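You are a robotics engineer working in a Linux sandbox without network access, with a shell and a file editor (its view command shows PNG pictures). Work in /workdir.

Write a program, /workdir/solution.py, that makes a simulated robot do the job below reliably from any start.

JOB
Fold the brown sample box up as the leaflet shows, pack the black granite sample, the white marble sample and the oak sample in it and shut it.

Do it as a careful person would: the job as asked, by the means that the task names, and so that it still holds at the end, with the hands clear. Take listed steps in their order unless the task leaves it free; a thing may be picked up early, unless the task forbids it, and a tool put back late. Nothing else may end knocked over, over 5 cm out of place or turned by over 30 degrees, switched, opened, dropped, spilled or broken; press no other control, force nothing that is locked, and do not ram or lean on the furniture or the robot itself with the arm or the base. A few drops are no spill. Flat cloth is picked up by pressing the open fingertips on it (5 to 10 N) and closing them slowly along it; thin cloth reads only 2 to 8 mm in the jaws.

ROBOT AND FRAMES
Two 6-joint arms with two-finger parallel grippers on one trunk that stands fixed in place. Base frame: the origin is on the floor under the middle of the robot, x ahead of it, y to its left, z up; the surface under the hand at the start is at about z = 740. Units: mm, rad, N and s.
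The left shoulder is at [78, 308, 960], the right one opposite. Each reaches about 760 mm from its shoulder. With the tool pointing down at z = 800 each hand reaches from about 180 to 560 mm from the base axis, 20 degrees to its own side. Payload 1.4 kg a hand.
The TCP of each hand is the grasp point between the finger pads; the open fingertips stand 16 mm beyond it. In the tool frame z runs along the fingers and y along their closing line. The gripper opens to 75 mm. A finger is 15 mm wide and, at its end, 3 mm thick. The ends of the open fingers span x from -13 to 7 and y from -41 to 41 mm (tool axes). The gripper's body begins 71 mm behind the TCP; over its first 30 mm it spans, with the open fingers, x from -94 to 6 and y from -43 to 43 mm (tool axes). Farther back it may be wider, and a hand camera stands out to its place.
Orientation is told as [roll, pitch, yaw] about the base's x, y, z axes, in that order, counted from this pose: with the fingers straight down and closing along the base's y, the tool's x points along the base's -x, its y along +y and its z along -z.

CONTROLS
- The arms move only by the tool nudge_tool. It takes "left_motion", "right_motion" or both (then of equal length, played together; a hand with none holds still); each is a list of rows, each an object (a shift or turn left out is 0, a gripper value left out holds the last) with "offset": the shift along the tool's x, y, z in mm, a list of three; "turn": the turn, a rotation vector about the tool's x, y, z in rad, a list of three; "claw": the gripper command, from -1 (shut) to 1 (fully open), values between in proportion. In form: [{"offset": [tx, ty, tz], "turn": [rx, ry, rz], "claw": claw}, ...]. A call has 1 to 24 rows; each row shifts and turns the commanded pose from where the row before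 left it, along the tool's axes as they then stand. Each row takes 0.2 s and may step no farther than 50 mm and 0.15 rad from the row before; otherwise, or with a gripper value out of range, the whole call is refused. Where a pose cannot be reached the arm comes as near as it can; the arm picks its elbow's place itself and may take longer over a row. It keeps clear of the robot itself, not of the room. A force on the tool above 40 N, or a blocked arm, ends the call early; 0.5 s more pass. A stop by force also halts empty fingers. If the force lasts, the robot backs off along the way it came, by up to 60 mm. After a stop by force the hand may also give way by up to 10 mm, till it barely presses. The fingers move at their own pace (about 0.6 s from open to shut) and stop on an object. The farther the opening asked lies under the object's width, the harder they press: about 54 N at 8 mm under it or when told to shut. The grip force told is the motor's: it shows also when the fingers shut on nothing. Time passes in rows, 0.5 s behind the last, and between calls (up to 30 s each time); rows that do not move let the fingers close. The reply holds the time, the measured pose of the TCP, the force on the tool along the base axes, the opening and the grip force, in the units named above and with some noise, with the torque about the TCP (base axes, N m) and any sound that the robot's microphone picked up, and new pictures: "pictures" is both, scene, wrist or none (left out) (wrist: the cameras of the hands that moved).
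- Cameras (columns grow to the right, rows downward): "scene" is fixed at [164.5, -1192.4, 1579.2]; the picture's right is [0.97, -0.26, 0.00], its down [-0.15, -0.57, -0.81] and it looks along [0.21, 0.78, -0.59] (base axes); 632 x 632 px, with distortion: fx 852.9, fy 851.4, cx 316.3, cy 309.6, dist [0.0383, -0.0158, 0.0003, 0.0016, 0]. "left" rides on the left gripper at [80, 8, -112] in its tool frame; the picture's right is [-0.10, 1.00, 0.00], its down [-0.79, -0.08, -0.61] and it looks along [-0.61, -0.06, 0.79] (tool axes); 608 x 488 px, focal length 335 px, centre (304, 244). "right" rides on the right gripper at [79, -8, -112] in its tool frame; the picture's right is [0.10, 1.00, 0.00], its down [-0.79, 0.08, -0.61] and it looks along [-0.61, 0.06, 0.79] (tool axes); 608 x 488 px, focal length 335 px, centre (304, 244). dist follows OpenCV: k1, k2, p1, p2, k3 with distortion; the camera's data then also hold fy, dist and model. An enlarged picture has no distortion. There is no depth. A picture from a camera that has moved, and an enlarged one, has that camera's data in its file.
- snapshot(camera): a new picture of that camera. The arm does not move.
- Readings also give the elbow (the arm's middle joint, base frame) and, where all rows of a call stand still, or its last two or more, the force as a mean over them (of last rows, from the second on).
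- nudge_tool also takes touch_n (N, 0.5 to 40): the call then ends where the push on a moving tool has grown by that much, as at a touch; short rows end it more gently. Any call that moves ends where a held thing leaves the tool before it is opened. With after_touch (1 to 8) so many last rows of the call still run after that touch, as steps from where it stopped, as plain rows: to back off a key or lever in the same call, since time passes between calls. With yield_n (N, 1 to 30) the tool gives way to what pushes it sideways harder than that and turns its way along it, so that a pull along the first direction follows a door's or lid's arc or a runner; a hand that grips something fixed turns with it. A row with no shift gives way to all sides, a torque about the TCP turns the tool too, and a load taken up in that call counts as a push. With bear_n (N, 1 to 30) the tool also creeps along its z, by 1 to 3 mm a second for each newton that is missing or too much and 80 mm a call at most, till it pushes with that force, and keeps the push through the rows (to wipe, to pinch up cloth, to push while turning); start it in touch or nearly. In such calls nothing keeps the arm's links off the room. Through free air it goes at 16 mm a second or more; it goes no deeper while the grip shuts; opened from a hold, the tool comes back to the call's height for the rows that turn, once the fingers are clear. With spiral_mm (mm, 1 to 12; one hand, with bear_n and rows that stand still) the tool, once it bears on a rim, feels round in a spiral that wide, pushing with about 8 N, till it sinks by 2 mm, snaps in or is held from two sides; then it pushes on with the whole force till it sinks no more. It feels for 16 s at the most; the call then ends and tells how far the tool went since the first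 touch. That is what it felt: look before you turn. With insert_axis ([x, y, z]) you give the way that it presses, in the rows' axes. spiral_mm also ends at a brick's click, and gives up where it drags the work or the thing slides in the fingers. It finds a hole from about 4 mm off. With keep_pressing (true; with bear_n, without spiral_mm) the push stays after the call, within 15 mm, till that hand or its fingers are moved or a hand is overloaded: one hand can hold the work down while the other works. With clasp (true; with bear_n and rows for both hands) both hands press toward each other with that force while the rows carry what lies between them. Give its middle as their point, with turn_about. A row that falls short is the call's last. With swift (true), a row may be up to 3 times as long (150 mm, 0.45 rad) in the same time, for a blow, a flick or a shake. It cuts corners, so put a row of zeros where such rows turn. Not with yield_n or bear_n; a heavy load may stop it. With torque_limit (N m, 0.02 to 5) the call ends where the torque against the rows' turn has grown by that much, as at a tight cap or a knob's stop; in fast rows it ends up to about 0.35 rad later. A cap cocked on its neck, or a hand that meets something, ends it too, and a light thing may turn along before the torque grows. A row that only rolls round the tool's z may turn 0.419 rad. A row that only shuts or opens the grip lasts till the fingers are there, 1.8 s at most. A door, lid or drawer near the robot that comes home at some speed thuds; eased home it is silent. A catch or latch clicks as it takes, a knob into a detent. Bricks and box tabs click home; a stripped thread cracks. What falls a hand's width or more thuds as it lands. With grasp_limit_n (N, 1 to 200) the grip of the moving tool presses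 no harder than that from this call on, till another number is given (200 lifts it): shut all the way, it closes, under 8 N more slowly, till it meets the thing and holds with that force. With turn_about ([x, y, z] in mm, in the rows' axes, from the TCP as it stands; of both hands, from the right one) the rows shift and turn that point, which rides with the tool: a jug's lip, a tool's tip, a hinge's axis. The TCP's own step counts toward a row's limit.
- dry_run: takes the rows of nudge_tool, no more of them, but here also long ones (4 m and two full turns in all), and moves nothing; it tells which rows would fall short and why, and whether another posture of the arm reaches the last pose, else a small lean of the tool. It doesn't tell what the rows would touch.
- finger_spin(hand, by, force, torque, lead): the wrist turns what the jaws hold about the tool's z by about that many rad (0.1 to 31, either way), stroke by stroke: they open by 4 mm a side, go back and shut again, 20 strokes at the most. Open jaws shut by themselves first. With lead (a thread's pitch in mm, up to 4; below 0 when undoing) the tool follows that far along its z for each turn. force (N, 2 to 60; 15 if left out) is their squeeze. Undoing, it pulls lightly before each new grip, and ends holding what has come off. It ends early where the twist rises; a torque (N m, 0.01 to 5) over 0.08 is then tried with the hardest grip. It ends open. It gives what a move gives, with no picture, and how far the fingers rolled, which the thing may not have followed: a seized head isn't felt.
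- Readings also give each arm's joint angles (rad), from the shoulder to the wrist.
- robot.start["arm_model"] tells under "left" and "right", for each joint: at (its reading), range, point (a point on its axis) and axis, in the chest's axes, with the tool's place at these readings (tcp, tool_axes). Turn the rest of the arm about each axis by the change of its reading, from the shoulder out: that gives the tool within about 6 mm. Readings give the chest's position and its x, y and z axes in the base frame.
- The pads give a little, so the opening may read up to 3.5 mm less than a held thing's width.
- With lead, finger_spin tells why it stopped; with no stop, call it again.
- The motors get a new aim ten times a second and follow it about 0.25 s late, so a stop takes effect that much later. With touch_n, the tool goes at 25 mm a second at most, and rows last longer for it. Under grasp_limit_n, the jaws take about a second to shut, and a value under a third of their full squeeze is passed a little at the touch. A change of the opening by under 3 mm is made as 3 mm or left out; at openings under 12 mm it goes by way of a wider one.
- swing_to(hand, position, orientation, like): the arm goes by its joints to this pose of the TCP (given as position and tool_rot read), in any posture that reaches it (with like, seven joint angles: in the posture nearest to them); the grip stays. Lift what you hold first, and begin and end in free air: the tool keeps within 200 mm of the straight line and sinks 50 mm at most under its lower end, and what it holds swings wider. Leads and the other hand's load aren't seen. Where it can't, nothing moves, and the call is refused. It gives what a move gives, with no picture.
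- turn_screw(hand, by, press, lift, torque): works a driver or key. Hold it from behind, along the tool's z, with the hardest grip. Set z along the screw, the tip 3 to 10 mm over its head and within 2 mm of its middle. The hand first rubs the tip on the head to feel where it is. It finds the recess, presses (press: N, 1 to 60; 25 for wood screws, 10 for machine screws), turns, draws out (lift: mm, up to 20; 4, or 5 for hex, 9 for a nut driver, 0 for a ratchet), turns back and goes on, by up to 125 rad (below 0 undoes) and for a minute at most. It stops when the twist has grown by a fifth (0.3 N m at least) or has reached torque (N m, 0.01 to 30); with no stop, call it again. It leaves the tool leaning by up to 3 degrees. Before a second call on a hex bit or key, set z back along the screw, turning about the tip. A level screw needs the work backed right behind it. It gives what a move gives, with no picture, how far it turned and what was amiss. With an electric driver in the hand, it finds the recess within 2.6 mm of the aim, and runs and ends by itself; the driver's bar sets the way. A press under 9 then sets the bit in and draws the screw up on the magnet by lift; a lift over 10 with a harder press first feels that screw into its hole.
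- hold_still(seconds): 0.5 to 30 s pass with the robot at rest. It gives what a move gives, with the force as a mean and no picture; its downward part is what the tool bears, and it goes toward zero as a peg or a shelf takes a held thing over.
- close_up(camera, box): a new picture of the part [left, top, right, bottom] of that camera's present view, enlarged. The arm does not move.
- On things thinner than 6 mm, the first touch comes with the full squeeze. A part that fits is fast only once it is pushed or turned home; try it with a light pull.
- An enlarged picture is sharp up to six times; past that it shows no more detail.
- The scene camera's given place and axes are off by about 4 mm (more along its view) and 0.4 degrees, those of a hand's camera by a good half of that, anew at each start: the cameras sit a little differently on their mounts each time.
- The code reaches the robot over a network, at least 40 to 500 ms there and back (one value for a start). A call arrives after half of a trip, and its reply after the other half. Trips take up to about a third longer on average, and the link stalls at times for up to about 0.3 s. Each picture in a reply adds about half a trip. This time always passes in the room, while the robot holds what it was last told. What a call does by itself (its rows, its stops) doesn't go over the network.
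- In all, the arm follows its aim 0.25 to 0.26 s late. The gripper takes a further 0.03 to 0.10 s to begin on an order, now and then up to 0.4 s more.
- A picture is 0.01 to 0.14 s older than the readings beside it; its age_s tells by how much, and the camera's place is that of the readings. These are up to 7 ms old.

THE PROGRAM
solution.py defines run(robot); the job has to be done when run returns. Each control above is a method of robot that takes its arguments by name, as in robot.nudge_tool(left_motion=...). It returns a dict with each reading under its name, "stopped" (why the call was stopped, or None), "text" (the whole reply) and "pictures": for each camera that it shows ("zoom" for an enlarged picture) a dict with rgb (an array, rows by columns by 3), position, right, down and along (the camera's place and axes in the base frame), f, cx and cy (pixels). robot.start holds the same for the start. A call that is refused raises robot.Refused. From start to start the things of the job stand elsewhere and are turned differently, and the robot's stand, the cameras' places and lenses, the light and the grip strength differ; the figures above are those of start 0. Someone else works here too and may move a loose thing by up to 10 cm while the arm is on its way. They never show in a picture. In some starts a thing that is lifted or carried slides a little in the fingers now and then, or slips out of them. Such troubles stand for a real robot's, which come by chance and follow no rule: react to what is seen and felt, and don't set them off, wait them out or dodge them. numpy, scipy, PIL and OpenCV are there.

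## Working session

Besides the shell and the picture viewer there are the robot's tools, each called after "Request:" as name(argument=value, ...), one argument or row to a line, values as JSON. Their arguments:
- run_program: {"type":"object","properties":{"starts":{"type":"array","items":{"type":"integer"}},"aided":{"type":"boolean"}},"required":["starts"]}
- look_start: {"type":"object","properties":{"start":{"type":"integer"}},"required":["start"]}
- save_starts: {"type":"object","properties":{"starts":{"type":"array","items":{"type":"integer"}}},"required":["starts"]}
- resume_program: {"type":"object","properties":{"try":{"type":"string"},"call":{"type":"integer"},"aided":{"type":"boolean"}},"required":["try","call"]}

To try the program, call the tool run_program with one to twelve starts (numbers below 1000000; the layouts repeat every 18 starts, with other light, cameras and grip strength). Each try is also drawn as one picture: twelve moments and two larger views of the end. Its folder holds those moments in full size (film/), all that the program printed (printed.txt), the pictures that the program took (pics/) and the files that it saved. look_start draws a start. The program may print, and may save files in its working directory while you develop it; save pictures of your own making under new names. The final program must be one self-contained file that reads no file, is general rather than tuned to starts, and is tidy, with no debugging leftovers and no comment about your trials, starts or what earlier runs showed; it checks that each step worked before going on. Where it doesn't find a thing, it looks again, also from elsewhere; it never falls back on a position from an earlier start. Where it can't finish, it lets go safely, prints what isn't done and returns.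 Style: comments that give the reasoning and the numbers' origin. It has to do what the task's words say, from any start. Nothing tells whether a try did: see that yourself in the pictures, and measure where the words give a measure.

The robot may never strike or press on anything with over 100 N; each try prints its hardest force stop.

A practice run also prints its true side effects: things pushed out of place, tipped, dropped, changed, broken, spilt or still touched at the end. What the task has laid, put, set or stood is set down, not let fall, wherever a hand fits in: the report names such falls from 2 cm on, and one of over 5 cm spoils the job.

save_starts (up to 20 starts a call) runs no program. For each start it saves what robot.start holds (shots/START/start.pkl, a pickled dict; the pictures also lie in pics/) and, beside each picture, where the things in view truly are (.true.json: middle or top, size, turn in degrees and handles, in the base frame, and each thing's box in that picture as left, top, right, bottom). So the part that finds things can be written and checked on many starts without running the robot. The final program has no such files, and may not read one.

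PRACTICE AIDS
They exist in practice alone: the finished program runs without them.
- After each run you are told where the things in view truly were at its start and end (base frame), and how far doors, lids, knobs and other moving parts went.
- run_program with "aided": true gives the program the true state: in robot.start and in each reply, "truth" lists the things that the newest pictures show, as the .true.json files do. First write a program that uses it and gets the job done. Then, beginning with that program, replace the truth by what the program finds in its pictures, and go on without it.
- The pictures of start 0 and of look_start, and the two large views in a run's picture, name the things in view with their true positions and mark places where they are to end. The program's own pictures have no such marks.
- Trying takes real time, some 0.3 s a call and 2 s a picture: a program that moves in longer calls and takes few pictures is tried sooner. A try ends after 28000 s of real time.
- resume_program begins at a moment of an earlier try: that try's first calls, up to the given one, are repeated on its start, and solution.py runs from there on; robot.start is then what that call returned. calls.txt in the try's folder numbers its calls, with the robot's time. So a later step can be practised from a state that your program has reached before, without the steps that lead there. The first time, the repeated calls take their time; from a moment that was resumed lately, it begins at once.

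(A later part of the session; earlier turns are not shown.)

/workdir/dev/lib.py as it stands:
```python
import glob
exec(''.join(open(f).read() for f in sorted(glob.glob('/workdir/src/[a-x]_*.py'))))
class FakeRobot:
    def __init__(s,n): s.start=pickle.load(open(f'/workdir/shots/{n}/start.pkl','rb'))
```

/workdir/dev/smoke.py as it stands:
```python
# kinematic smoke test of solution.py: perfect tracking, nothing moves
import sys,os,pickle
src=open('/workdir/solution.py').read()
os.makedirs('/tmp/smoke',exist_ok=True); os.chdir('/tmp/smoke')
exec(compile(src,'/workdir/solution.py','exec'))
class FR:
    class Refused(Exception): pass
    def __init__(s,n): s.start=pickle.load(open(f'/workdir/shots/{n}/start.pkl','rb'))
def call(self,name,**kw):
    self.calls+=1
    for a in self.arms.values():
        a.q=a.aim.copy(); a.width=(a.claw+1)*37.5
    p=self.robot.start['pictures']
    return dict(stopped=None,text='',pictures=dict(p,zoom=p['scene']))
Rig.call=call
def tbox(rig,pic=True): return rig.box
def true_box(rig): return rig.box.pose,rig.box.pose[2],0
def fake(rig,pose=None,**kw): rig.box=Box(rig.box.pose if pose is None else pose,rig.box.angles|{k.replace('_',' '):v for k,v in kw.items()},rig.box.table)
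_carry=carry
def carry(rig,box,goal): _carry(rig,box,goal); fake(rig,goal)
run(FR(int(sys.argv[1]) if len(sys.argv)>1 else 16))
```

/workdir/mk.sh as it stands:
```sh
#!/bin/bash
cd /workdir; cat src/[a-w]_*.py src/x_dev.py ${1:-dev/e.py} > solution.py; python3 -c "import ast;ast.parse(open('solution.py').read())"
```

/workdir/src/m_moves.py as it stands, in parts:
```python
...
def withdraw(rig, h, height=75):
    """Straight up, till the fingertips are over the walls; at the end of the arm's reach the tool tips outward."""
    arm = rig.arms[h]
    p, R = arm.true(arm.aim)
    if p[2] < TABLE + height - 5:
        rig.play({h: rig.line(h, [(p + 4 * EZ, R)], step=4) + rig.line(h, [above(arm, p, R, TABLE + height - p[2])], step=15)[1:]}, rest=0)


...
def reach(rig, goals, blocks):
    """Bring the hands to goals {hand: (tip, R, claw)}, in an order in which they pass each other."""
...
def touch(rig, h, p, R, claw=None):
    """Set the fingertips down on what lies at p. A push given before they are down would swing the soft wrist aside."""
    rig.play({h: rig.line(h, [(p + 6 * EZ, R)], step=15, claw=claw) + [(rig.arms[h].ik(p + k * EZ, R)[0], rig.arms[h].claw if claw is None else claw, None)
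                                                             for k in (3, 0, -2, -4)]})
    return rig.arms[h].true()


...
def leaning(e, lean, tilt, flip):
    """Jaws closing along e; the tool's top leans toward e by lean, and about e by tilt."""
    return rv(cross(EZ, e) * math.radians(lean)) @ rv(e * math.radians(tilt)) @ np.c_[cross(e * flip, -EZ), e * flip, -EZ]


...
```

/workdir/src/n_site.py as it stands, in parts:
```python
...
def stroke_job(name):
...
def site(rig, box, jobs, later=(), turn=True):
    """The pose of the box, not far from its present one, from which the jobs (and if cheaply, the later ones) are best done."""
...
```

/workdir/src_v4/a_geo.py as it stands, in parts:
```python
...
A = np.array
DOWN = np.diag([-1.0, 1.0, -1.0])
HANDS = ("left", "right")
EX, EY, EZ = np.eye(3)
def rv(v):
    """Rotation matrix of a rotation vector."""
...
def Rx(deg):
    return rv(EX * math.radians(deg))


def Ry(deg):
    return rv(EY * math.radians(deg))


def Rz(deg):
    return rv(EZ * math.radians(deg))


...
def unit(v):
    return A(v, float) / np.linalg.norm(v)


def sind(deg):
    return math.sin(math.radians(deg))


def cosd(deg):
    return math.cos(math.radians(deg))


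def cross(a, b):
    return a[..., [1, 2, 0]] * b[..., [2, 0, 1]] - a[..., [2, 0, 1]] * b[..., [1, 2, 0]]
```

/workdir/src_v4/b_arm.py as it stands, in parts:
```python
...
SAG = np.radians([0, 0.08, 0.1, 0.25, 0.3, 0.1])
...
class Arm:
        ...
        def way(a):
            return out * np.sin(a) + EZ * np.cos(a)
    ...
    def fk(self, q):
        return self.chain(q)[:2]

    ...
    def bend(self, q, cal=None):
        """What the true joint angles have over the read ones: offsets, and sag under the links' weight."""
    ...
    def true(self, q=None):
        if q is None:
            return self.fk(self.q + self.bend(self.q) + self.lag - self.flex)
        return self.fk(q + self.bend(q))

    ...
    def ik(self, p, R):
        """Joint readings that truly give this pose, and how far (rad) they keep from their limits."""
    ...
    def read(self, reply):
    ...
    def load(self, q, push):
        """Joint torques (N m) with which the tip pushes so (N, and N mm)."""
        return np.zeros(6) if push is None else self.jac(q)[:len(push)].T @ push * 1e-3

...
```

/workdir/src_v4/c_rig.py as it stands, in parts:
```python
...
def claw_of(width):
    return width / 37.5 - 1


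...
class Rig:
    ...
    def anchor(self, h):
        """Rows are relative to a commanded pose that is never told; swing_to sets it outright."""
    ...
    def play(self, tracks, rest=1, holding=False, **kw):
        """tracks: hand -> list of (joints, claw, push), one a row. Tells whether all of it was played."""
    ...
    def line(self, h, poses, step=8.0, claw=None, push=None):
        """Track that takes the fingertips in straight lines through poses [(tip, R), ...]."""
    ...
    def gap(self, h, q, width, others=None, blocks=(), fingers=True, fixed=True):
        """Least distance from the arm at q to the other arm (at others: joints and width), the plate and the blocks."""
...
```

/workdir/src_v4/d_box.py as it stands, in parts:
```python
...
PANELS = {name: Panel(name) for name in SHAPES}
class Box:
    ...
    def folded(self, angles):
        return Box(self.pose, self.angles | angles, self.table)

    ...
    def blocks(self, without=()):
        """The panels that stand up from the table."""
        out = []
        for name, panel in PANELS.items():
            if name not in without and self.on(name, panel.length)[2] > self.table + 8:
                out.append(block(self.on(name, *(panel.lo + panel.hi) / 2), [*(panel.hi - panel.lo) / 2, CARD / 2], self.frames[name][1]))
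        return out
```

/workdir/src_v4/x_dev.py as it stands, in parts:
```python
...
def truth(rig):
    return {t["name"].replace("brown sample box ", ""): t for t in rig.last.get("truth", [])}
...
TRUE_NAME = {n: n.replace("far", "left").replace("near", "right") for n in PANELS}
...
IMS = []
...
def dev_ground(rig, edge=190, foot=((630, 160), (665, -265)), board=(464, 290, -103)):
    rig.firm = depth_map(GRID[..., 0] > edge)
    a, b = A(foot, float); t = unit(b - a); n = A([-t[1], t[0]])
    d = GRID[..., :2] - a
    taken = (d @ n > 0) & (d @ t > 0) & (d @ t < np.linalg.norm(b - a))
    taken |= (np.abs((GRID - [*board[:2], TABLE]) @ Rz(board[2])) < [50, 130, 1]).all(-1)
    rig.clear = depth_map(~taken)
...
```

View /workdir/runs/061_start16/n.png

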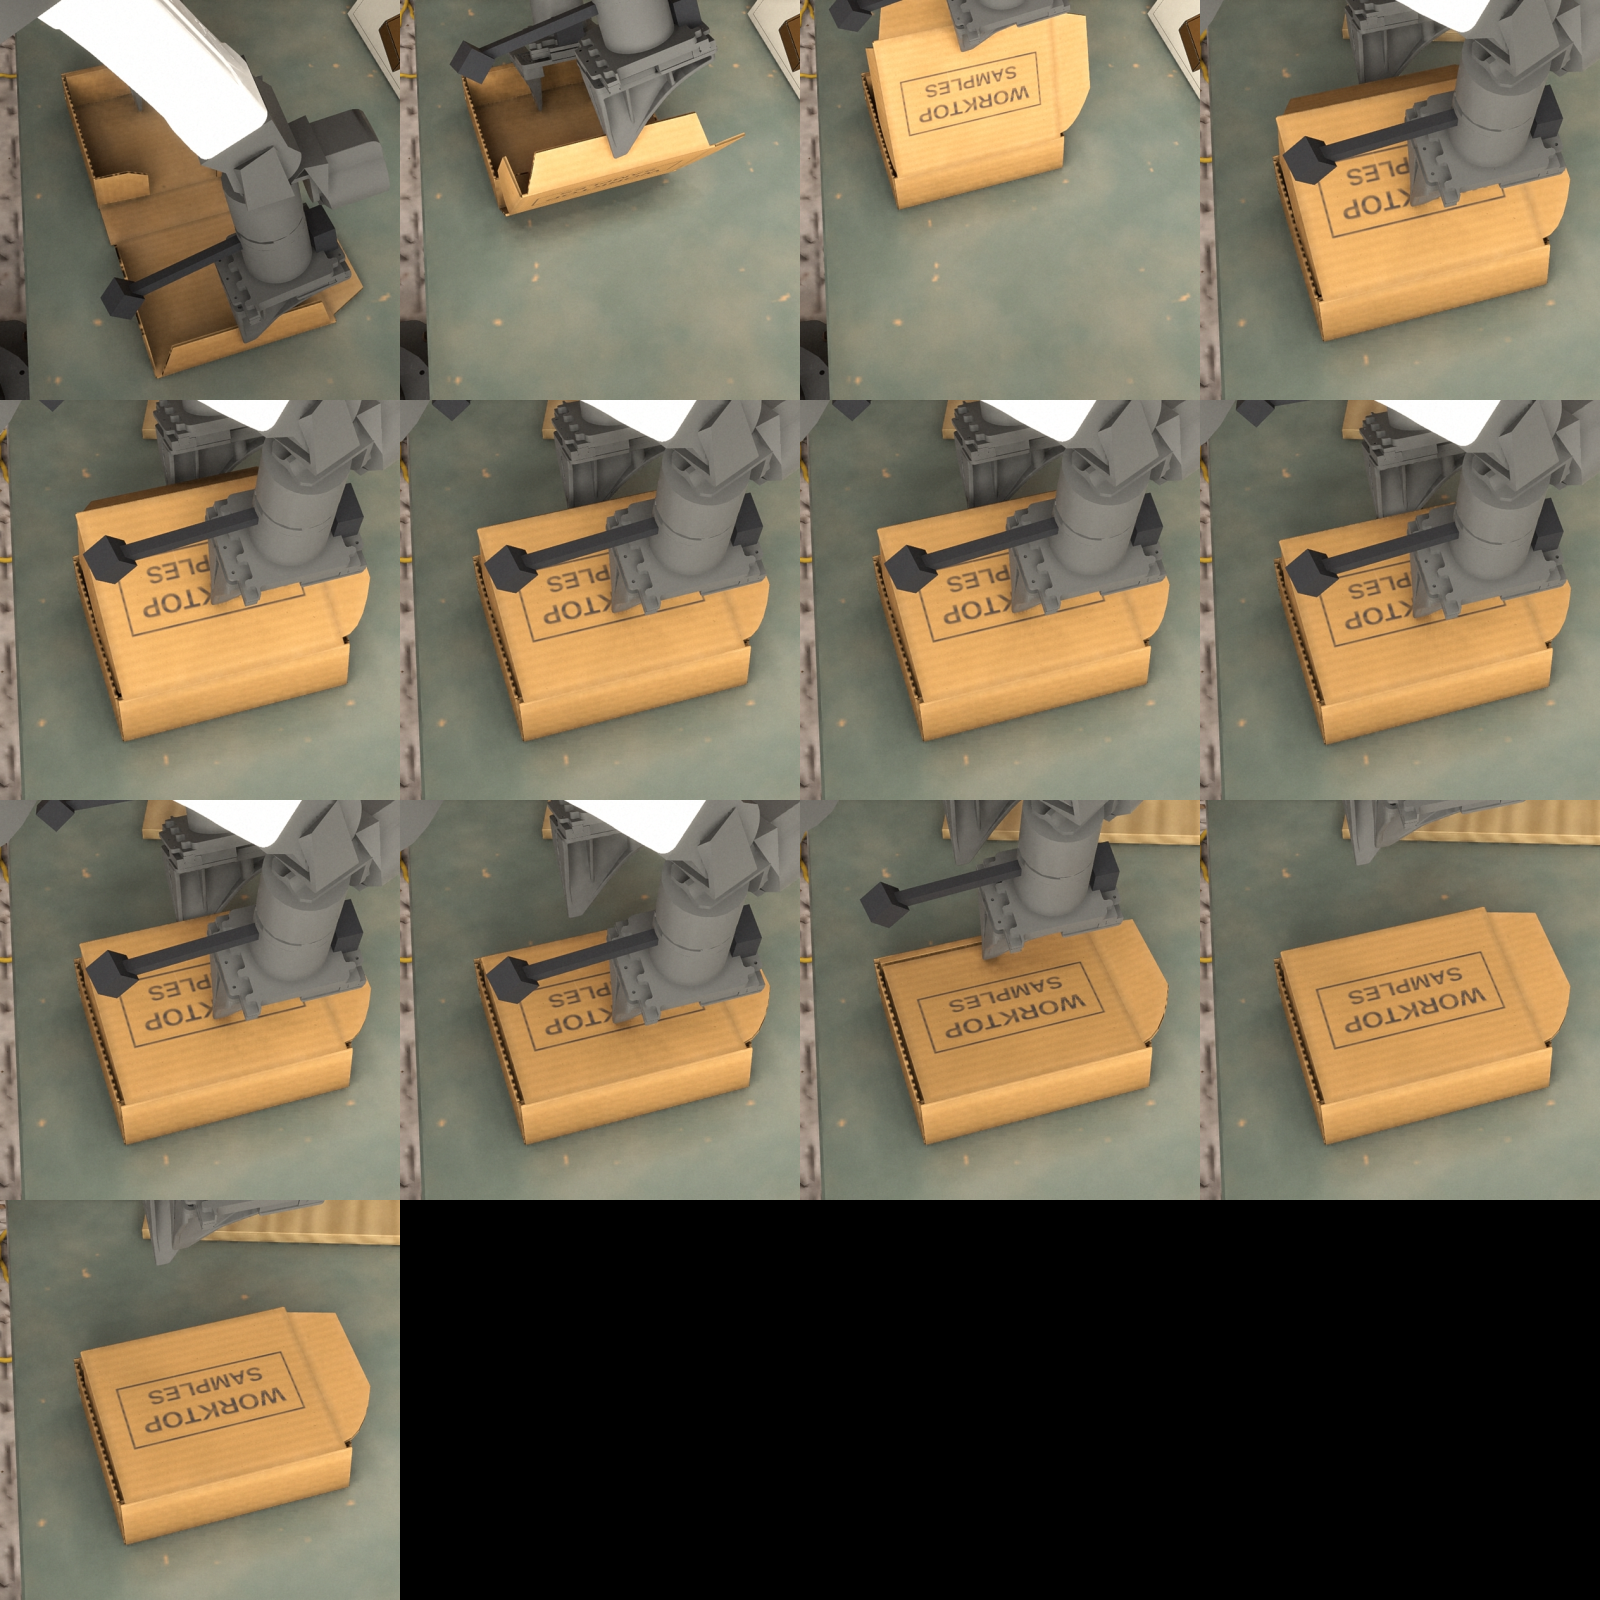

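```bash
cd /workdir
cat > dev/e.py <<'E'
import time
def pry(rig, box, name, h='right', flip=1, tilt=0, inside=14, wide=62, lean0=4):
    panel = PANELS[name]
    o, Rp = box.folded({name: 0}).frames[name]
    e = unit(Rp[:, 0] * [1, 1, 0]); L = panel.length
    arm = rig.arms[h]
    R = leaning(e, lean0, tilt, flip)
    p = o - inside * e + flip * R[:, 1] * wide / 2 + (1.5 + 6.4 * abs(R[2, 0])) * EZ
    def state(tag, pic=True):
        if pic:
            r = rig.call('close_up', camera=h, box=[150, 110, 450, 270]); IMS.append(r['pictures']['zoom']['rgb']); rig.last = r
        p, R = arm.true()
        a, b = p - flip * R[:, 1] * arm.width / 2 - o, p + flip * R[:, 1] * arm.width / 2 - o
        t = truth(rig).get(TRUE_NAME[name], {})
        print(tag, 'w%.1f g%.0f A%.1f,%.1f B%.1f,%.1f' % (arm.width, arm.grip, a @ e, a[2] + 1.5, b @ e, b[2] + 1.5), t.get('now'), round((A(t.get('centre', o)) - o) @ e), round(arm.force[2]))
    def row(lean, width, claw, press, share=1.0, pull=0.0):
        R = rv(cross(EZ, e) * math.radians(lean)) @ R0
        half = flip * R[:, 1] * width / 2
        return arm.ik(a + half, R)[0], claw_of(claw), np.r_[-press * EZ - pull * e, cross(half, share * press * EZ)]
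    reach(rig, {h: (p + 60 * EZ, R, claw_of(wide))}, box.blocks())
    p, R0 = touch(rig, h, p, R, claw_of(wide))
    a = p - flip * R0[:, 1] * arm.width / 2
    state('touch')
    rig.play({h: [row(0, w, 0, f, 0.5) for w, f in zip(np.linspace(wide, inside + L, 4), (6, 11, 15, 15))]}, rest=0, grasp_limit_n=12)
    state('c0', False); state('c1')
    rig.call('hold_still', seconds=2); state('c2')
    p, R0 = arm.true()
    a, w = p - flip * R0[:, 1] * arm.width / 2, arm.width
    for lean in (0, -4, -8, -14, -22):
        rig.play({h: [row(lean, w, 5, 17)]}); state(lean)
    rig.play({h: [row(-10, wide, wide, 4)]}, grasp_limit_n=200)
    withdraw(rig, h)
def run(robot):
    rig,kw=load(robot,'060_start16/e')
    dev_ground(rig)
    try:
        b=rig.box
        carry(rig,b,site(rig,b,[stroke_job(n) for n in ('far wing','near wing','flap')]))
        pry(rig,tbox(rig),'far wing')
        pry(rig,tbox(rig),'near wing',flip=-1)
    finally:
        ims=[cv2.resize(i,(480,256),interpolation=cv2.INTER_AREA) for i in IMS]
        cv2.imwrite('n.png',np.vstack([np.hstack(ims[i:i+4]) for i in range(0,16,4)])[...,::-1])
E
./mk.sh; python3 dev/smoke.py | tail -1
```

```text
-22 w5.0 g0 A8.2,-3.3 B12.9,-1.8 None 0 -3
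```

Request:
resume_program(
  try="060_start16",
  call=257,
  aided=true,
)

```text
start 16: the program ran to its end; ended at 594 s after 52 calls; force stops 0; side effects: none; picture: runs/062_start16/film.png
truly, at the start (base frame, mm): brown sample box middle [401.0, -45.0, 741.0], turned -164.0 degrees; black granite sample middle [381.0, 309.0, 762.0], turned -100.0 degrees; brown sample box inside top [402.0, -46.0, 743.0], turned -164.0 degrees; white marble sample middle [464.0, 290.0, 762.0], turned -107.0 degrees; oak sample middle [547.0, 270.0, 762.0], turned -101.0 degrees; sample board middle [464.0, 290.0, 746.0], turned -103.0 degrees; brown sample box right front ear middle [261.0, 27.0, 741.0], turned to -0.0 degrees (shut 90.0, open 0.0); brown sample box right side middle [291.0, -76.0, 741.0], turned to 0.0 degrees (shut 90.0, open 0.0); brown sample box inner wall middle [358.0, 108.0, 741.0], turned to 0.0 degrees (shut 90.0, open 0.0); brown sample box front wall middle [373.0, 57.0, 741.0], turned to -0.0 degrees (shut 90.0, open 0.0); brown sample box wall top middle [365.0, 82.0, 741.0], turned to -0.0 degrees (shut 90.0, open 0.0); brown sample box left front ear middle [483.0, 90.0, 741.0], turned to -0.0 degrees (shut 90.0, open 0.0); brown sample box right back ear middle [319.0, -177.0, 741.0], turned to 0.0 degrees (shut 90.0, open 0.0); brown sample box back wall middle [430.0, -146.0, 741.0], turned to -0.0 degrees (shut 90.0, open 0.0); brown sample box left side middle [512.0, -13.0, 741.0], turned to 0.0 degrees (shut 90.0, open 0.0); brown sample box right lid wing middle [357.0, -274.0, 741.0], turned to 0.0 degrees (shut 90.0, open 0.0)
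truly, at the end (base frame, mm): brown sample box middle [392.0, -17.0, 742.0], turned 177.0 degrees; black granite sample middle [381.0, 309.0, 762.0], turned -100.0 degrees; brown sample box inside top [392.0, -19.0, 743.0], turned 177.0 degrees; white marble sample middle [464.0, 290.0, 762.0], turned -107.0 degrees; oak sample middle [547.0, 270.0, 762.0], turned -101.0 degrees; brown sample box right side middle [300.0, -12.0, 765.0], turned to 89.2 degrees (shut 90.0, open 0.0); brown sample box right lid wing middle [275.0, -219.0, 744.0], turned to 6.8 degrees (shut 90.0, open 0.0); brown sample box wall top middle [396.0, 61.0, 789.0], turned to 87.6 degrees (shut 90.0, open 0.0); brown sample box inner wall middle [396.0, 58.0, 766.0], turned to 91.5 degrees (shut 90.0, open 0.0); brown sample box front wall middle [396.0, 65.0, 765.0], turned to 89.4 degrees (shut 90.0, open 0.0); brown sample box right back ear middle [322.0, -93.0, 765.0], turned to 86.1 degrees (shut 90.0, open 0.0); brown sample box lid middle [380.0, -222.0, 741.0], turned to 0.0 degrees (shut 90.0, open 0.0); brown sample box lid flap middle [375.0, -315.0, 751.0], turned to 30.8 degrees (shut 90.0, open 0.0); brown sample box back wall middle [386.0, -122.0, 742.0], turned to -0.0 degrees (shut 90.0, open 0.0); brown sample box left front ear middle [459.0, 58.0, 765.0], turned to 89.6 degrees (shut 90.0, open 0.0); brown sample box left side middle [483.0, -22.0, 765.0], turned to 89.2 degrees (shut 90.0, open 0.0)
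truly, parts that move: brown sample box right front ear turns from 90 (shut) to 0 (open) degrees: -0 at the start, -0 to 89.6 on the way, 89.6 at the end; brown sample box right side turns from 90 (shut) to 0 (open) degrees: 0 at the start, 0 to 89.2 on the way, 89.2 at the end; brown sample box inner wall turns from 90 (shut) to 0 (open) degrees: 0 at the start, 0 to 91.5 on the way, 91.5 at the end; brown sample box front wall turns from 90 (shut) to 0 (open) degrees: -0 at the start, -0 to 89.4 on the way, 89.4 at the end; brown sample box wall top turns from 90 (shut) to 0 (open) degrees: -0 at the start, -0 to 87.6 on the way, 87.6 at the end; brown sample box left front ear turns from 90 (shut) to 0 (open) degrees: -0 at the start, -0 to 89.6 on the way, 89.6 at the end; brown sample box right back ear turns from 90 (shut) to 0 (open) degrees: 0 at the start, 0 to 86.1 on the way, 86.1 at the end; brown sample box back wall turns from 90 (shut) to 0 (open) degrees: -0 at the start, -0.1 to 0.1 on the way, -0 at the end
site [392.4 -13.7  12.2] [392.4 -13.7  -2.8] 9 [0, 0, 0]
carry left 0 ('near side', -30, 0, 1) 2.5 [2.  0.  0.8]
ANCHOR right [-7.7 -1.2 -1.9] [-0.5 -0.7 -2. ]
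touch w62.5 g0 A-13.9,4.1 B48.4,0.1 0.1 14 6
c0 w44.2 g6 A-4.8,3.4 B39.4,1.6 0.6 15 9
c1 w44.2 g6 A-4.8,3.4 B39.4,1.6 0.5 15 9
c2 w42.5 g7 A-3.0,3.3 B39.5,1.8 0.8 15 11
0 w42.5 g7 A-2.7,3.0 B39.7,1.7 1.0 15 15
-4 w42.0 g14 A-2.7,3.4 B39.3,5.2 5.9 14 14
-8 w42.0 g13 A-2.8,3.5 B39.0,8.0 9.9 14 15
-14 w41.0 g8 A-2.6,3.9 B37.5,12.5 16.6 14 12
-22 w23.0 g0 A-0.4,3.6 B21.3,11.1 5.4 14 12
touch w61.5 g0 A-4.9,3.4 B56.6,1.0 0.1 23 24
c0 w43.5 g15 A-3.6,3.5 B39.8,1.7 0.3 23 20
c1 w43.5 g15 A-3.6,3.5 B39.8,1.7 0.3 23 20
c2 w43.5 g14 A-3.6,3.5 B39.8,1.7 0.3 23 20
0 w43.2 g14 A-2.7,3.1 B40.5,1.7 0.8 23 22
-4 w43.2 g13 A-3.4,3.5 B39.8,5.0 5.3 23 20
-8 w43.0 g12 A-3.9,3.6 B38.9,7.9 9.8 23 21
-14 w42.8 g10 A-4.8,3.6 B37.1,12.3 16.8 23 22
-22 w42.0 g8 A-4.8,3.9 B34.7,18.0 26.1 22 20
```

View /workdir/runs/062_start16/n.png

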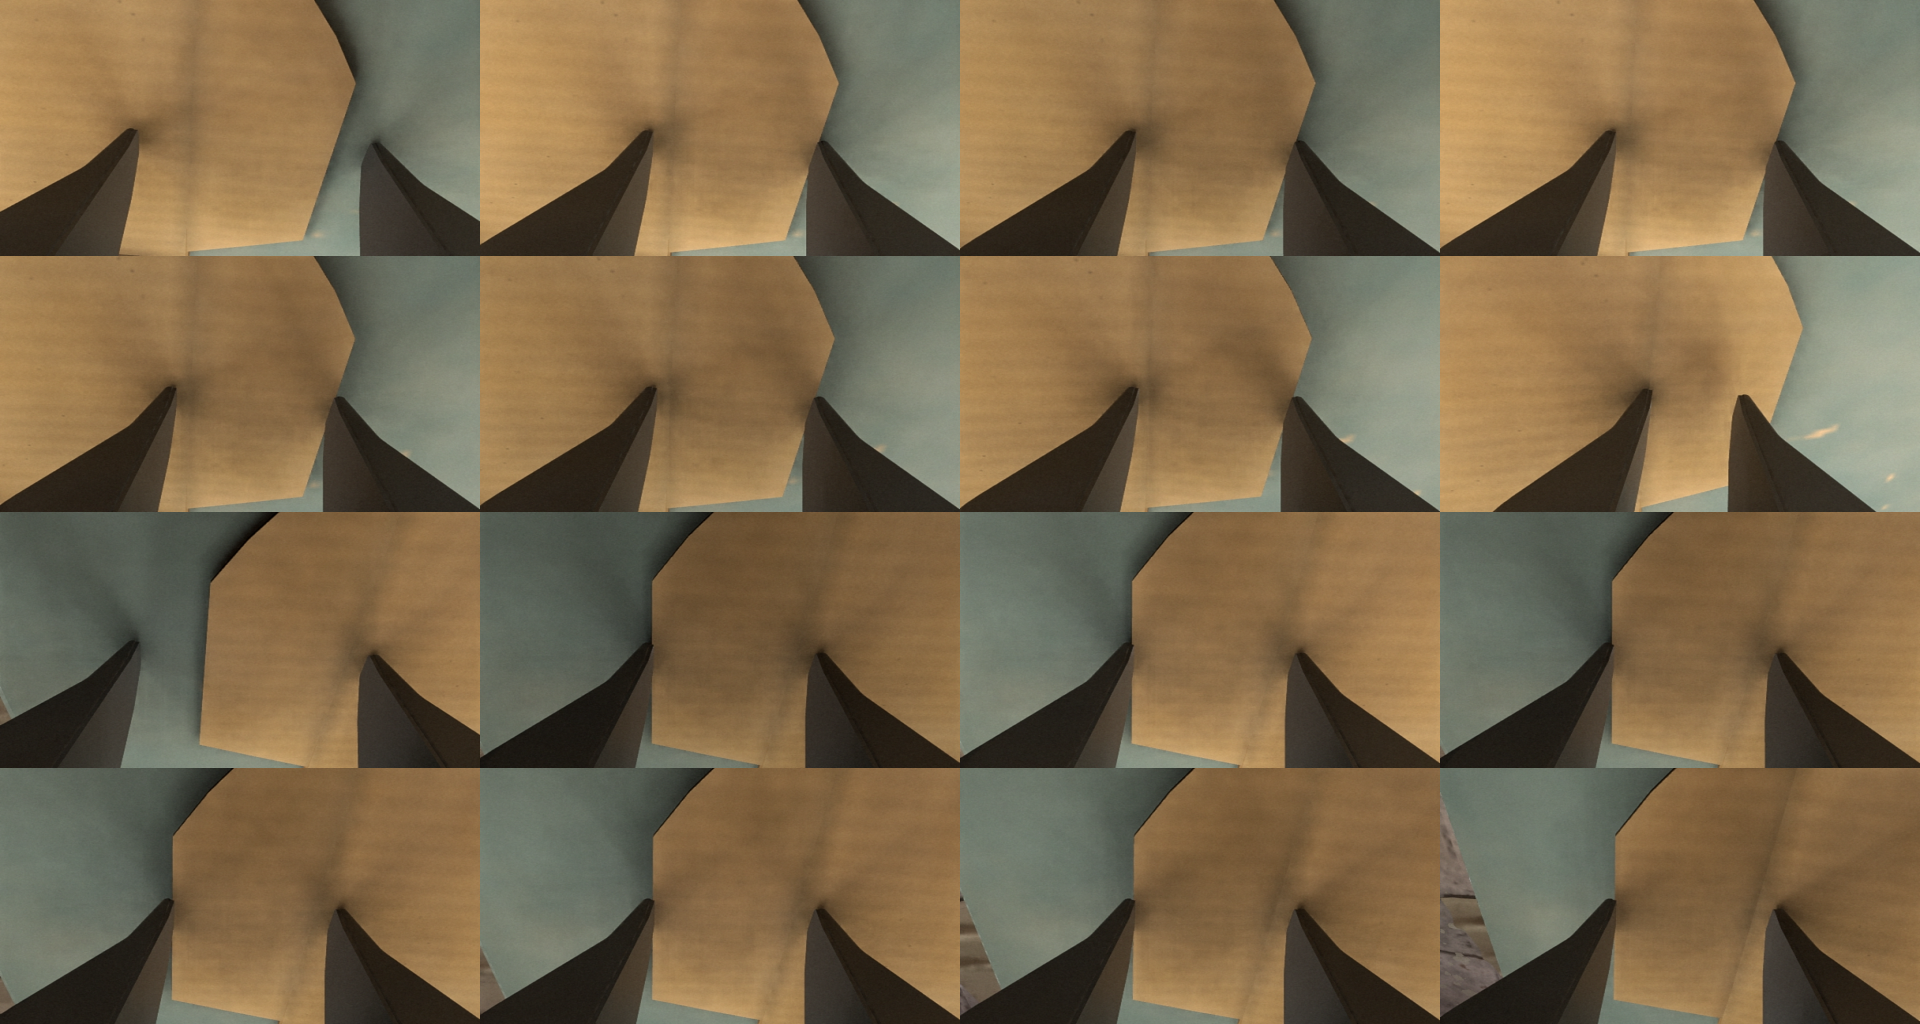

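```bash
cd /workdir; cp dev/e.py dev/e_pry.py; cat > dev/e.py <<'E'
import time
def run(robot):
    t0=time.time()
    rig=Rig(robot); rng=np.random.default_rng(1); log=[]
    for h in HANDS: rig.anchor(h)
    def rec(tag):
        for h,a in rig.arms.items(): log.append((h,tag,a.cmd.copy(),a.aim.copy(),a.q.copy(),a.way.copy(),a.force.copy()))
    for k in range(14):
        G={}
        for h,a in rig.arms.items():
            while True:
                r=rng.uniform(200,470); az=rng.uniform(-25,15)*a.side
                p=a.base*[1,1,0]+r*A([cosd(az),sind(az),0])+[0,0,880]
                R=Rz(az)@Ry(rng.uniform(-25,15))@Rx(rng.uniform(-25,25))@Rz(rng.uniform(-90,90))@DOWN
                q,room=a.ik(A([p,p-45*EZ]),R)
                if p[0]<500 and room.min()>.1 and rig.gap(h,q,75,()).min()>25: break
            G[h]=(p,R,q[0])
        n=max(math.ceil(np.abs(G[h][2]-rig.arms[h].aim).max()/.12) for h in HANDS)
        rig.play({h:[(q,1,None) for q in np.linspace(rig.arms[h].aim,G[h][2],n+1)[1:]] for h in HANDS}); rec('travel')
        rig.play({h:rig.line(h,[(G[h][0]-35*EZ,G[h][1])],step=15) for h in HANDS}); rec('down')
        rig.play({h:rig.line(h,[(G[h][0]-44*EZ,G[h][1])],step=3) for h in HANDS}); rec('slow')
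        if k%4==0: rig.call('hold_still',seconds=2); rec('still')
        rig.play({h:rig.line(h,[(G[h][0],G[h][1])],step=15) for h in HANDS}); rec('up')
    pickle.dump(log,open('log.pkl','wb'))
    print(time.strftime('%X',time.gmtime(t0)),time.time()-t0)
E
./mk.sh; python3 dev/smoke.py | tail -1
```

```text
23:50:25 0.1440420150756836
```

Request:
run_program(
  starts=[16,17,14],
  aided=true,
)

```text
start 16: the program ran to its end; ended at 124 s after 63 calls; force stops 0; side effects: none; picture: runs/063_start16/film.png
truly, at the start (base frame, mm): brown sample box middle [401.0, -45.0, 741.0], turned -164.0 degrees; black granite sample middle [381.0, 309.0, 762.0], turned -100.0 degrees; brown sample box inside top [402.0, -46.0, 743.0], turned -164.0 degrees; white marble sample middle [464.0, 290.0, 762.0], turned -107.0 degrees; oak sample middle [547.0, 270.0, 762.0], turned -101.0 degrees; sample board middle [464.0, 290.0, 746.0], turned -103.0 degrees; brown sample box right front ear middle [261.0, 27.0, 741.0], turned to -0.0 degrees (shut 90.0, open 0.0); brown sample box right side middle [291.0, -76.0, 741.0], turned to 0.0 degrees (shut 90.0, open 0.0); brown sample box inner wall middle [358.0, 108.0, 741.0], turned to 0.0 degrees (shut 90.0, open 0.0); brown sample box front wall middle [373.0, 57.0, 741.0], turned to -0.0 degrees (shut 90.0, open 0.0); brown sample box wall top middle [365.0, 82.0, 741.0], turned to -0.0 degrees (shut 90.0, open 0.0); brown sample box left front ear middle [483.0, 90.0, 741.0], turned to -0.0 degrees (shut 90.0, open 0.0); brown sample box right back ear middle [319.0, -177.0, 741.0], turned to 0.0 degrees (shut 90.0, open 0.0); brown sample box back wall middle [430.0, -146.0, 741.0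], turned to -0.0 degrees (shut 90.0, open 0.0); brown sample box left side middle [512.0, -13.0, 741.0], turned to 0.0 degrees (shut 90.0, open 0.0); brown sample box right lid wing middle [357.0, -274.0, 741.0], turned to 0.0 degrees (shut 90.0, open 0.0)
truly, at the end (base frame, mm): brown sample box middle [401.0, -45.0, 741.0], turned -164.0 degrees; black granite sample middle [381.0, 309.0, 762.0], turned -100.0 degrees; brown sample box inside top [402.0, -46.0, 743.0], turned -164.0 degrees; white marble sample middle [464.0, 290.0, 762.0], turned -107.0 degrees; oak sample middle [547.0, 270.0, 762.0], turned -101.0 degrees; brown sample box right lid wing middle [357.0, -274.0, 741.0], turned to 0.0 degrees (shut 90.0, open 0.0); brown sample box right back ear middle [319.0, -177.0, 741.0], turned to 0.0 degrees (shut 90.0, open 0.0); sample board middle [464.0, 290.0, 746.0], turned -103.0 degrees; brown sample box inner wall middle [358.0, 108.0, 741.0], turned to 0.0 degrees (shut 90.0, open 0.0); brown sample box lid middle [458.0, -242.0, 741.0], turned to 0.0 degrees (shut 90.0, open 0.0); brown sample box right side middle [291.0, -76.0, 741.0], turned to 0.0 degrees (shut 90.0, open 0.0); brown sample box back wall middle [430.0, -146.0, 741.0], turned to -0.0 degrees (shut 90.0, open 0.0); brown sample box wall top middle [365.0, 82.0, 741.0], turned to -0.0 degrees (shut 90.0, open 0.0); brown sample box lid flap middle [484.0, -334.0, 741.0], turned to 0.0 degrees (shut 90.0, open 0.0); brown sample box front wall middle [373.0, 57.0, 741.0], turned to -0.0 degrees (shut 90.0, open 0.0); brown sample box left front ear middle [483.0, 90.0, 741.0], turned to -0.0 degrees (shut 90.0, open 0.0)
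truly, parts that move: brown sample box right front ear turns from 90 (shut) to 0 (open) degrees: -0 at the start, -0 to -0 on the way, -0 at the end; brown sample box right side turns from 90 (shut) to 0 (open) degrees: 0 at the start, 0 to 0 on the way, 0 at the end; brown sample box inner wall turns from 90 (shut) to 0 (open) degrees: 0 at the start, 0 to 0 on the way, 0 at the end; brown sample box front wall turns from 90 (shut) to 0 (open) degrees: -0 at the start, -0 to -0 on the way, -0 at the end; brown sample box wall top turns from 90 (shut) to 0 (open) degrees: -0 at the start, -0 to -0 on the way, -0 at the end; brown sample box left front ear turns from 90 (shut) to 0 (open) degrees: -0 at the start, -0 to -0 on the way, -0 at the end; brown sample box right back ear turns from 90 (shut) to 0 (open) degrees: 0 at the start, 0 to 0 on the way, 0 at the end; brown sample box back wall turns from 90 (shut) to 0 (open) degrees: -0 at the start, -0 to -0 on the way, -0 at the end
23:50:49 168.71118545532227

start 17: the program ran to its end; ended at 130 s after 63 calls; force stops 0; side effects: none; picture: runs/063_start17/film.png
truly, at the start (base frame, mm): brown sample box middle [481.0, -121.0, 741.0], turned -172.0 degrees; black granite sample middle [634.0, 200.0, 762.0], turned 70.0 degrees; brown sample box inside top [482.0, -123.0, 743.0], turned -172.0 degrees; white marble sample middle [556.0, 234.0, 762.0], turned 63.0 degrees; oak sample middle [477.0, 267.0, 762.0], turned 69.0 degrees; brown sample box right front ear middle [352.0, -31.0, 741.0], turned to -0.0 degrees (shut 90.0, open 0.0); brown sample box right side middle [367.0, -138.0, 741.0], turned to 0.0 degrees (shut 90.0, open 0.0); brown sample box front wall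 middle [466.0, -17.0, 741.0], turned to -0.0 degrees (shut 90.0, open 0.0); brown sample box wall top middle [463.0, 10.0, 741.0], turned to -0.0 degrees (shut 90.0, open 0.0); brown sample box inner wall middle [459.0, 36.0, 741.0], turned to 0.0 degrees (shut 90.0, open 0.0); brown sample box right back ear middle [382.0, -241.0, 741.0], turned to 0.0 degrees (shut 90.0, open 0.0); brown sample box back wall middle [496.0, -226.0, 741.0], turned to -0.0 degrees (shut 90.0, open 0.0); brown sample box left front ear middle [580.0, 1.0, 741.0], turned to -0.0 degrees (shut 90.0, open 0.0); brown sample box right lid wing middle [407.0, -342.0, 741.0], turned to 0.0 degrees (shut 90.0, open 0.0); brown sample box left side middle [595.0, -105.0, 741.0], turned to 0.0 degrees (shut 90.0, open 0.0); green plug middle [569.0, 579.0, 758.0], turned -175.0 degrees
truly, at the end (base frame, mm): brown sample box middle [481.0, -121.0, 741.0], turned -172.0 degrees; black granite sample middle [634.0, 200.0, 762.0], turned 70.0 degrees; brown sample box inside top [482.0, -123.0, 743.0], turned -172.0 degrees; white marble sample middle [556.0, 234.0, 762.0], turned 63.0 degrees; oak sample middle [477.0, 267.0, 762.0], turned 69.0 degrees; brown sample box right back ear middle [382.0, -241.0, 741.0], turned to 0.0 degrees (shut 90.0, open 0.0); brown sample box right lid wing middle [407.0, -342.0, 741.0], turned to 0.0 degrees (shut 90.0, open 0.0); brown sample box right side middle [367.0, -138.0, 741.0], turned to 0.0 degrees (shut 90.0, open 0.0); sample board middle [556.0, 234.0, 746.0], turned 67.0 degrees; brown sample box back wall middle [496.0, -226.0, 741.0], turned to -0.0 degrees (shut 90.0, open 0.0); brown sample box lid middle [510.0, -325.0, 741.0], turned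 to 0.0 degrees (shut 90.0, open 0.0); brown sample box inner wall middle [459.0, 36.0, 741.0], turned to 0.0 degrees (shut 90.0, open 0.0); brown sample box lid flap middle [524.0, -419.0, 741.0], turned to 0.0 degrees (shut 90.0, open 0.0); brown sample box wall top middle [463.0, 10.0, 741.0], turned to -0.0 degrees (shut 90.0, open 0.0); brown sample box front wall middle [466.0, -17.0, 741.0], turned to -0.0 degrees (shut 90.0, open 0.0); brown sample box left back ear middle [610.0, -209.0, 741.0], turned to 0.0 degrees (shut 90.0, open 0.0)
truly, parts that move: brown sample box right front ear turns from 90 (shut) to 0 (open) degrees: -0 at the start, -0 to -0 on the way, -0 at the end; brown sample box right side turns from 90 (shut) to 0 (open) degrees: 0 at the start, 0 to 0 on the way, 0 at the end; brown sample box front wall turns from 90 (shut) to 0 (open) degrees: -0 at the start, -0 to -0 on the way, -0 at the end; brown sample box wall top turns from 90 (shut) to 0 (open) degrees: -0 at the start, -0 to -0 on the way, -0 at the end; brown sample box inner wall turns from 90 (shut) to 0 (open) degrees: 0 at the start, 0 to 0 on the way, 0 at the end; brown sample box right back ear turns from 90 (shut) to 0 (open) degrees: 0 at the start, 0 to 0 on the way, 0 at the end; brown sample box back wall turns from 90 (shut) to 0 (open) degrees: -0 at the start, -0 to -0 on the way, -0 at the end; brown sample box left front ear turns from 90 (shut) to 0 (open) degrees: -0 at the start, -0 to -0 on the way, -0 at the end
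23:50:52 174.57769393920898

start 14: the program ran to its end; ended at 123 s after 63 calls; force stops 0; side effects: none; picture: runs/063_start14/film.png
truly, at the start (base frame, mm): brown sample box middle [505.0, -66.0, 741.0], turned 168.0 degrees; black granite sample middle [432.0, 176.0, 762.0], turned -80.0 degrees; brown sample box inside top [505.0, -68.0, 743.0], turned 168.0 degrees; white marble sample middle [516.0, 187.0, 762.0], turned -87.0 degrees; oak sample middle [601.0, 198.0, 762.0], turned -81.0 degrees; brown sample box right back ear middle [371.0, -145.0, 741.0], turned to 0.0 degrees (shut 90.0, open 0.0); brown sample box right side middle [392.0, -42.0, 741.0], turned to 0.0 degrees (shut 90.0, open 0.0); brown sample box right lid wing middle [359.0, -248.0, 741.0], turned to 0.0 degrees (shut 90.0, open 0.0); brown sample box back wall middle [483.0, -169.0, 741.0], turned to -0.0 degrees (shut 90.0, open 0.0); brown sample box right front ear middle [415.0, 63.0, 741.0], turned to -0.0 degrees (shut 90.0, open 0.0); brown sample box lid middle [463.0, -267.0, 741.0], turned to 0.0 degrees (shut 90.0, open 0.0); brown sample box front wall middle [527.0, 37.0, 741.0], turned to -0.0 degrees (shut 90.0, open 0.0); brown sample box wall top middle [532.0, 63.0, 741.0], turned to -0.0 degrees (shut 90.0, open 0.0); brown sample box lid flap middle [443.0, -360.0, 741.0], turned to 0.0 degrees (shut 90.0, open 0.0); brown sample box inner wall middle [538.0, 89.0, 741.0], turned to 0.0 degrees (shut 90.0, open 0.0); brown sample box left back ear middle [596.0, -192.0, 741.0], turned to 0.0 degrees (shut 90.0, open 0.0)
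truly, at the end (base frame, mm): brown sample box middle [505.0, -66.0, 741.0], turned 168.0 degrees; black granite sample middle [432.0, 176.0, 762.0], turned -80.0 degrees; brown sample box inside top [505.0, -68.0, 743.0], turned 168.0 degrees; white marble sample middle [516.0, 187.0, 762.0], turned -87.0 degrees; oak sample middle [601.0, 198.0, 762.0], turned -81.0 degrees; brown sample box right lid wing middle [359.0, -248.0, 741.0], turned to 0.0 degrees (shut 90.0, open 0.0); brown sample box right back ear middle [371.0, -145.0, 741.0], turned to 0.0 degrees (shut 90.0, open 0.0); brown sample box lid middle [463.0, -267.0, 741.0], turned to 0.0 degrees (shut 90.0, open 0.0); brown sample box lid flap middle [443.0, -360.0, 741.0], turned to 0.0 degrees (shut 90.0, open 0.0); sample board middle [516.0, 187.0, 746.0], turned -83.0 degrees; brown sample box back wall middle [483.0, -169.0, 741.0], turned to -0.0 degrees (shut 90.0, open 0.0); brown sample box right front ear middle [415.0, 63.0, 741.0], turned to -0.0 degrees (shut 90.0, open 0.0); brown sample box right side middle [392.0, -42.0, 741.0], turned to 0.0 degrees (shut 90.0, open 0.0); brown sample box inner wall middle [538.0, 89.0, 741.0], turned to 0.0 degrees (shut 90.0, open 0.0); brown sample box wall top middle [532.0, 63.0, 741.0], turned to -0.0 degrees (shut 90.0, open 0.0); brown sample box left lid wing middle [565.0, -292.0, 741.0], turned to 0.0 degrees (shut 90.0, open 0.0)
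truly, parts that move: brown sample box right back ear turns from 90 (shut) to 0 (open) degrees: 0 at the start, 0 to 0 on the way, 0 at the end; brown sample box right side turns from 90 (shut) to 0 (open) degrees: 0 at the start, 0 to 0 on the way, 0 at the end; brown sample box right lid wing turns from 90 (shut) to 0 (open) degrees: 0 at the start, 0 to 0 on the way, 0 at the end; brown sample box back wall turns from 90 (shut) to 0 (open) degrees: -0 at the start, -0 to -0 on the way, -0 at the end; brown sample box right front ear turns from 90 (shut) to 0 (open) degrees: -0 at the start, -0 to -0 on the way, -0 at the end; brown sample box lid turns from 90 (shut) to 0 (open) degrees: 0 at the start, 0 to 0 on the way, 0 at the end; brown sample box front wall turns from 90 (shut) to 0 (open) degrees: -0 at the start, -0 to -0 on the way, -0 at the end; brown sample box wall top turns from 90 (shut) to 0 (open) degrees: -0 at the start, -0 to -0 on the way, -0 at the end
23:50:49 166.24139428138733
```

```bash
cd /workdir; cat > dev/f1.py <<'E'
exec(open('/workdir/dev/lib.py').read())
np.set_printoptions(precision=2)
def tau(arm,q):
    return (arm.bend(q,np.zeros(15)))[...,1:]/SAG[1:]
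D={}
for s in (16,17,14):
    rig=Rig(FakeRobot(16)); log=pickle.load(open(f'/workdir/runs/063_start{s}/log.pkl','rb'))
    for h in HANDS:
        L=[l for l in log if l[0]==h]; a=rig.arms[h]
        cmd,aim,q,way=[A([l[i] for l in L]) for i in (2,3,4,5)]; tags=A([l[1] for l in L])
        T=np.c_[np.zeros(len(q)),tau(a,q)]
        dq=np.degrees(np.diff(np.vstack([q[:1],q]),axis=0))
        D[s,h]=(cmd,aim,q,way,tags,T,dq)
        e=a.fk(q)[0]-a.fk(aim)[0]
        print(s,h,{t:np.sqrt((e[tags==t]**2).mean(0)) for t in ('travel','down','slow','up')})
        out=[]
        for j in range(6):
            m=(np.abs(dq[:,j])>.5)&(np.abs(way[:,j])==1)
            X=np.c_[way[m,j],way[m,j]*np.abs(T[m,j]),np.ones(m.sum()),T[m,j]]; y=np.degrees(cmd-q)[m,j]
            c=np.linalg.lstsq(X,y,rcond=None)[0]; c0=np.linalg.lstsq(X[:,[0,2]],y,rcond=None)[0]
            out.append(f'J{j+1}{c}{(y-X@c).std():.2f}/{(y-X[:,[0,2]]@c0).std():.2f}')
        print('   ',' '.join(out))
cmd,aim,q,way,tags,T,dq=D[16,'right']
print(T.min(0),T.max(0))
for i in range(22): print(tags[i][:4],np.degrees(cmd-q)[i],dq[i].round(1),T[i,1:3])
E
python3 dev/f1.py
```

```text
16 left {'travel': array([0.63, 1.43, 1.5 ]), 'down': array([1.67, 1.21, 1.14]), 'slow': array([0.77, 1.26, 0.84]), 'up': array([0.78, 1.1 , 1.58])}
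    J1[0.22 0.   0.14 0.  ]0.09/0.09 J2[ 0.51  0.1   0.24 -0.04]0.13/0.21 J3[ 0.13  0.15 -0.14 -0.01]0.19/0.20 J4[ 0.89  0.33  0.03 -0.04]0.18/0.19 J5[ 0.93 -0.23 -0.07 -1.17]0.14/0.18 J6[ 1.15 -0.    0.07 -0.  ]0.19/0.19
16 right {'travel': array([1.61, 1.09, 3.37]), 'down': array([1.21, 0.44, 0.82]), 'slow': array([0.8 , 0.43, 0.84]), 'up': array([0.64, 0.43, 3.1 ])}
    J1[ 0.36  0.   -0.06  0.  ]0.06/0.06 J2[ 0.47  0.1  -0.01 -0.01]0.12/0.23 J3[-0.    0.2   0.47 -0.07]0.20/0.21 J4[ 0.82  0.33 -0.32 -0.18]0.25/0.26 J5[ 0.79  0.81  0.02 -0.66]0.15/0.19 J6[ 1.08  0.   -0.02 -0.  ]0.16/0.16
17 left {'travel': array([1.12, 1.46, 1.73]), 'down': array([1.27, 1.35, 1.45]), 'slow': array([0.84, 1.19, 0.92]), 'up': array([1.14, 0.94, 2.7 ])}
    J1[0.32 0.   0.19 0.  ]0.15/0.15 J2[ 0.23  0.12 -0.01 -0.  ]0.19/0.27 J3[ 0.3   0.12  0.34 -0.11]0.20/0.21 J4[ 0.75  0.45 -0.    0.11]0.19/0.20 J5[ 0.8  -0.04 -0.   -0.59]0.12/0.13 J6[ 1.07 -0.    0.13  0.  ]0.19/0.19
17 right {'travel': array([1.72, 1.29, 3.35]), 'down': array([1.89, 1.26, 1.08]), 'slow': array([0.83, 1.01, 1.03]), 'up': array([1.4 , 0.93, 3.07])}
    J1[ 0.42  0.   -0.07  0.  ]0.10/0.10 J2[ 0.52  0.09 -0.14  0.01]0.17/0.26 J3[ 0.55  0.08 -0.63  0.14]0.28/0.28 J4[ 0.88  0.31 -0.22 -0.39]0.23/0.26 J5[ 0.79 -0.53  0.1  -1.45]0.10/0.17 J6[ 1.09  0.   -0.03  0.  ]0.16/0.16
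14 left {'travel': array([1.35, 1.85, 1.74]), 'down': array([1.36, 1.58, 1.75]), 'slow': array([0.95, 1.37, 1.27]), 'up': array([1.09, 1.27, 2.21])}
    J1[0.21 0.   0.15 0.  ]0.17/0.17 J2[ 0.41  0.11  0.29 -0.05]0.20/0.27 J3[-1.19  0.4  -0.35  0.06]0.30/0.32 J4[ 0.69  0.51 -0.06 -0.1 ]0.27/0.28 J5[ 1.05 -0.59 -0.02 -1.03]0.10/0.14 J6[ 1.1  -0.    0.15 -0.  ]0.17/0.17
14 right {'travel': array([1.11, 0.97, 2.74]), 'down': array([1.97, 0.81, 1.33]), 'slow': array([1.09, 0.71, 1.33]), 'up': array([2.13, 0.83, 4.  ])}
    J1[ 0.41  0.   -0.06  0.  ]0.10/0.10 J2[ 0.66  0.07 -0.11 -0.01]0.19/0.25 J3[ 0.02  0.15 -0.22  0.09]0.27/0.28 J4[ 0.8   0.33 -0.29 -0.37]0.27/0.29 J5[ 0.92 -0.48  0.03 -0.95]0.13/0.16 J6[ 0.83  0.   -0.04 -0.  ]0.11/0.11
[ 0.    2.45  4.15 -0.33 -0.19 -0.  ] [ 0.   11.08  5.71  0.55  0.25  0.  ]
trav [-0.12 -1.44  1.29 -1.19 -0.73  0.97] [0. 0. 0. 0. 0. 0.] [6.15 5.28]
down [-0.11  1.11  0.56 -0.73 -0.59  0.69] [-0.   3.8  5.6 -8.7 -0.1  0.3] [6.35 4.91]
slow [-0.21  1.29  0.58 -0.69 -0.64  0.6 ] [ 0.1  0.9  1.1 -2.2  0.1  0.1] [6.4  4.83]
stil [-0.21  1.3   0.56 -0.59 -0.61  0.59] [-0.  -0.   0.  -0.1 -0.   0. ] [6.4  4.83]
up [-0.16 -0.9  -1.24  0.88 -0.7   0.64] [-0.  -5.2 -6.  10.7  0.1 -0. ] [6.06 5.28]
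trav [ 0.28  1.12 -1.16  0.6   1.   -1.01] [ 41.2   6.8  -8.9   3.3  19.2 -28.8] [7.12 5.31]
down [ 0.19  1.08  0.93 -1.17  0.8  -0.83] [ 0.1  2.9  4.7 -7.8  0.2 -0.2] [7.3  5.07]
slow [ 0.23  1.13  0.94 -0.98  0.77 -0.74] [-0.   0.8  1.1 -2.2  0.  -0.1] [7.36 4.99]
up [ 0.18 -1.14 -1.06  0.62  0.56 -0.76] [ 0.  -4.5 -5.9 10.   0.2  0. ] [7.05 5.36]
trav [-0.53  0.92 -0.77 -1.22  0.78 -1.21] [  -4.6   12.2   -8.6   -4.     4.4 -114.9] [8.74 5.26]
down [-0.47  1.08  1.07 -1.38  0.82 -0.85] [-0.1  3.   4.  -7.  -0.  -0.4] [8.91 5.  ]
slow [-0.49  1.12  1.04 -1.25  0.77 -0.82] [ 0.   0.9  0.9 -1.9  0.1 -0. ] [8.95 4.93]
up [-0.35 -1.26 -1.07  0.9   0.79 -0.7 ] [-0.1 -4.7 -4.6  8.6 -0.  -0.1] [8.67 5.3 ]
trav [ 0.43  1.51 -1.36  0.88 -0.76  1.25] [  0.5  16.2 -31.3  20.5 -18.4 142.8] [10.95  5.45]
down [ 0.41  1.39  0.75 -0.68 -0.69  0.74] [ 0.   1.5  5.3 -7.3 -0.1  0.5] [11.06  5.37]
slow [ 0.39  1.52  0.9  -0.78 -0.65  0.77] [ 0.   0.4  1.1 -1.6 -0.  -0. ] [11.08  5.35]
up [ 0.42 -1.43 -1.17  0.88 -0.7   0.56] [-0.  -2.  -6.6  8.9  0.   0.2] [10.96  5.46]
trav [-0.46 -1.8   1.1   0.46  0.83 -1.2 ] [  -0.4   -8.2   19.4    2.6   14.4 -117.2] [9.37 4.91]
down [-0.4   1.26  0.93 -1.04  0.78 -0.72] [-0.1  2.6  4.4 -7.1  0.1 -0.5] [9.51 4.71]
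slow [-0.41  1.26  1.11 -0.98  0.77 -0.68] [ 0.   0.8  0.7 -1.8  0.  -0. ] [9.57 4.66]
stil [-0.41  1.26  1.12 -0.98  0.77 -0.68] [-0.  0. -0. -0.  0. -0.] [9.57 4.66]
up [-0.33 -1.52 -0.68  0.46  0.81 -0.62] [-0.1 -3.7 -5.1  8.9 -0.  -0.1] [9.35 4.93]
```

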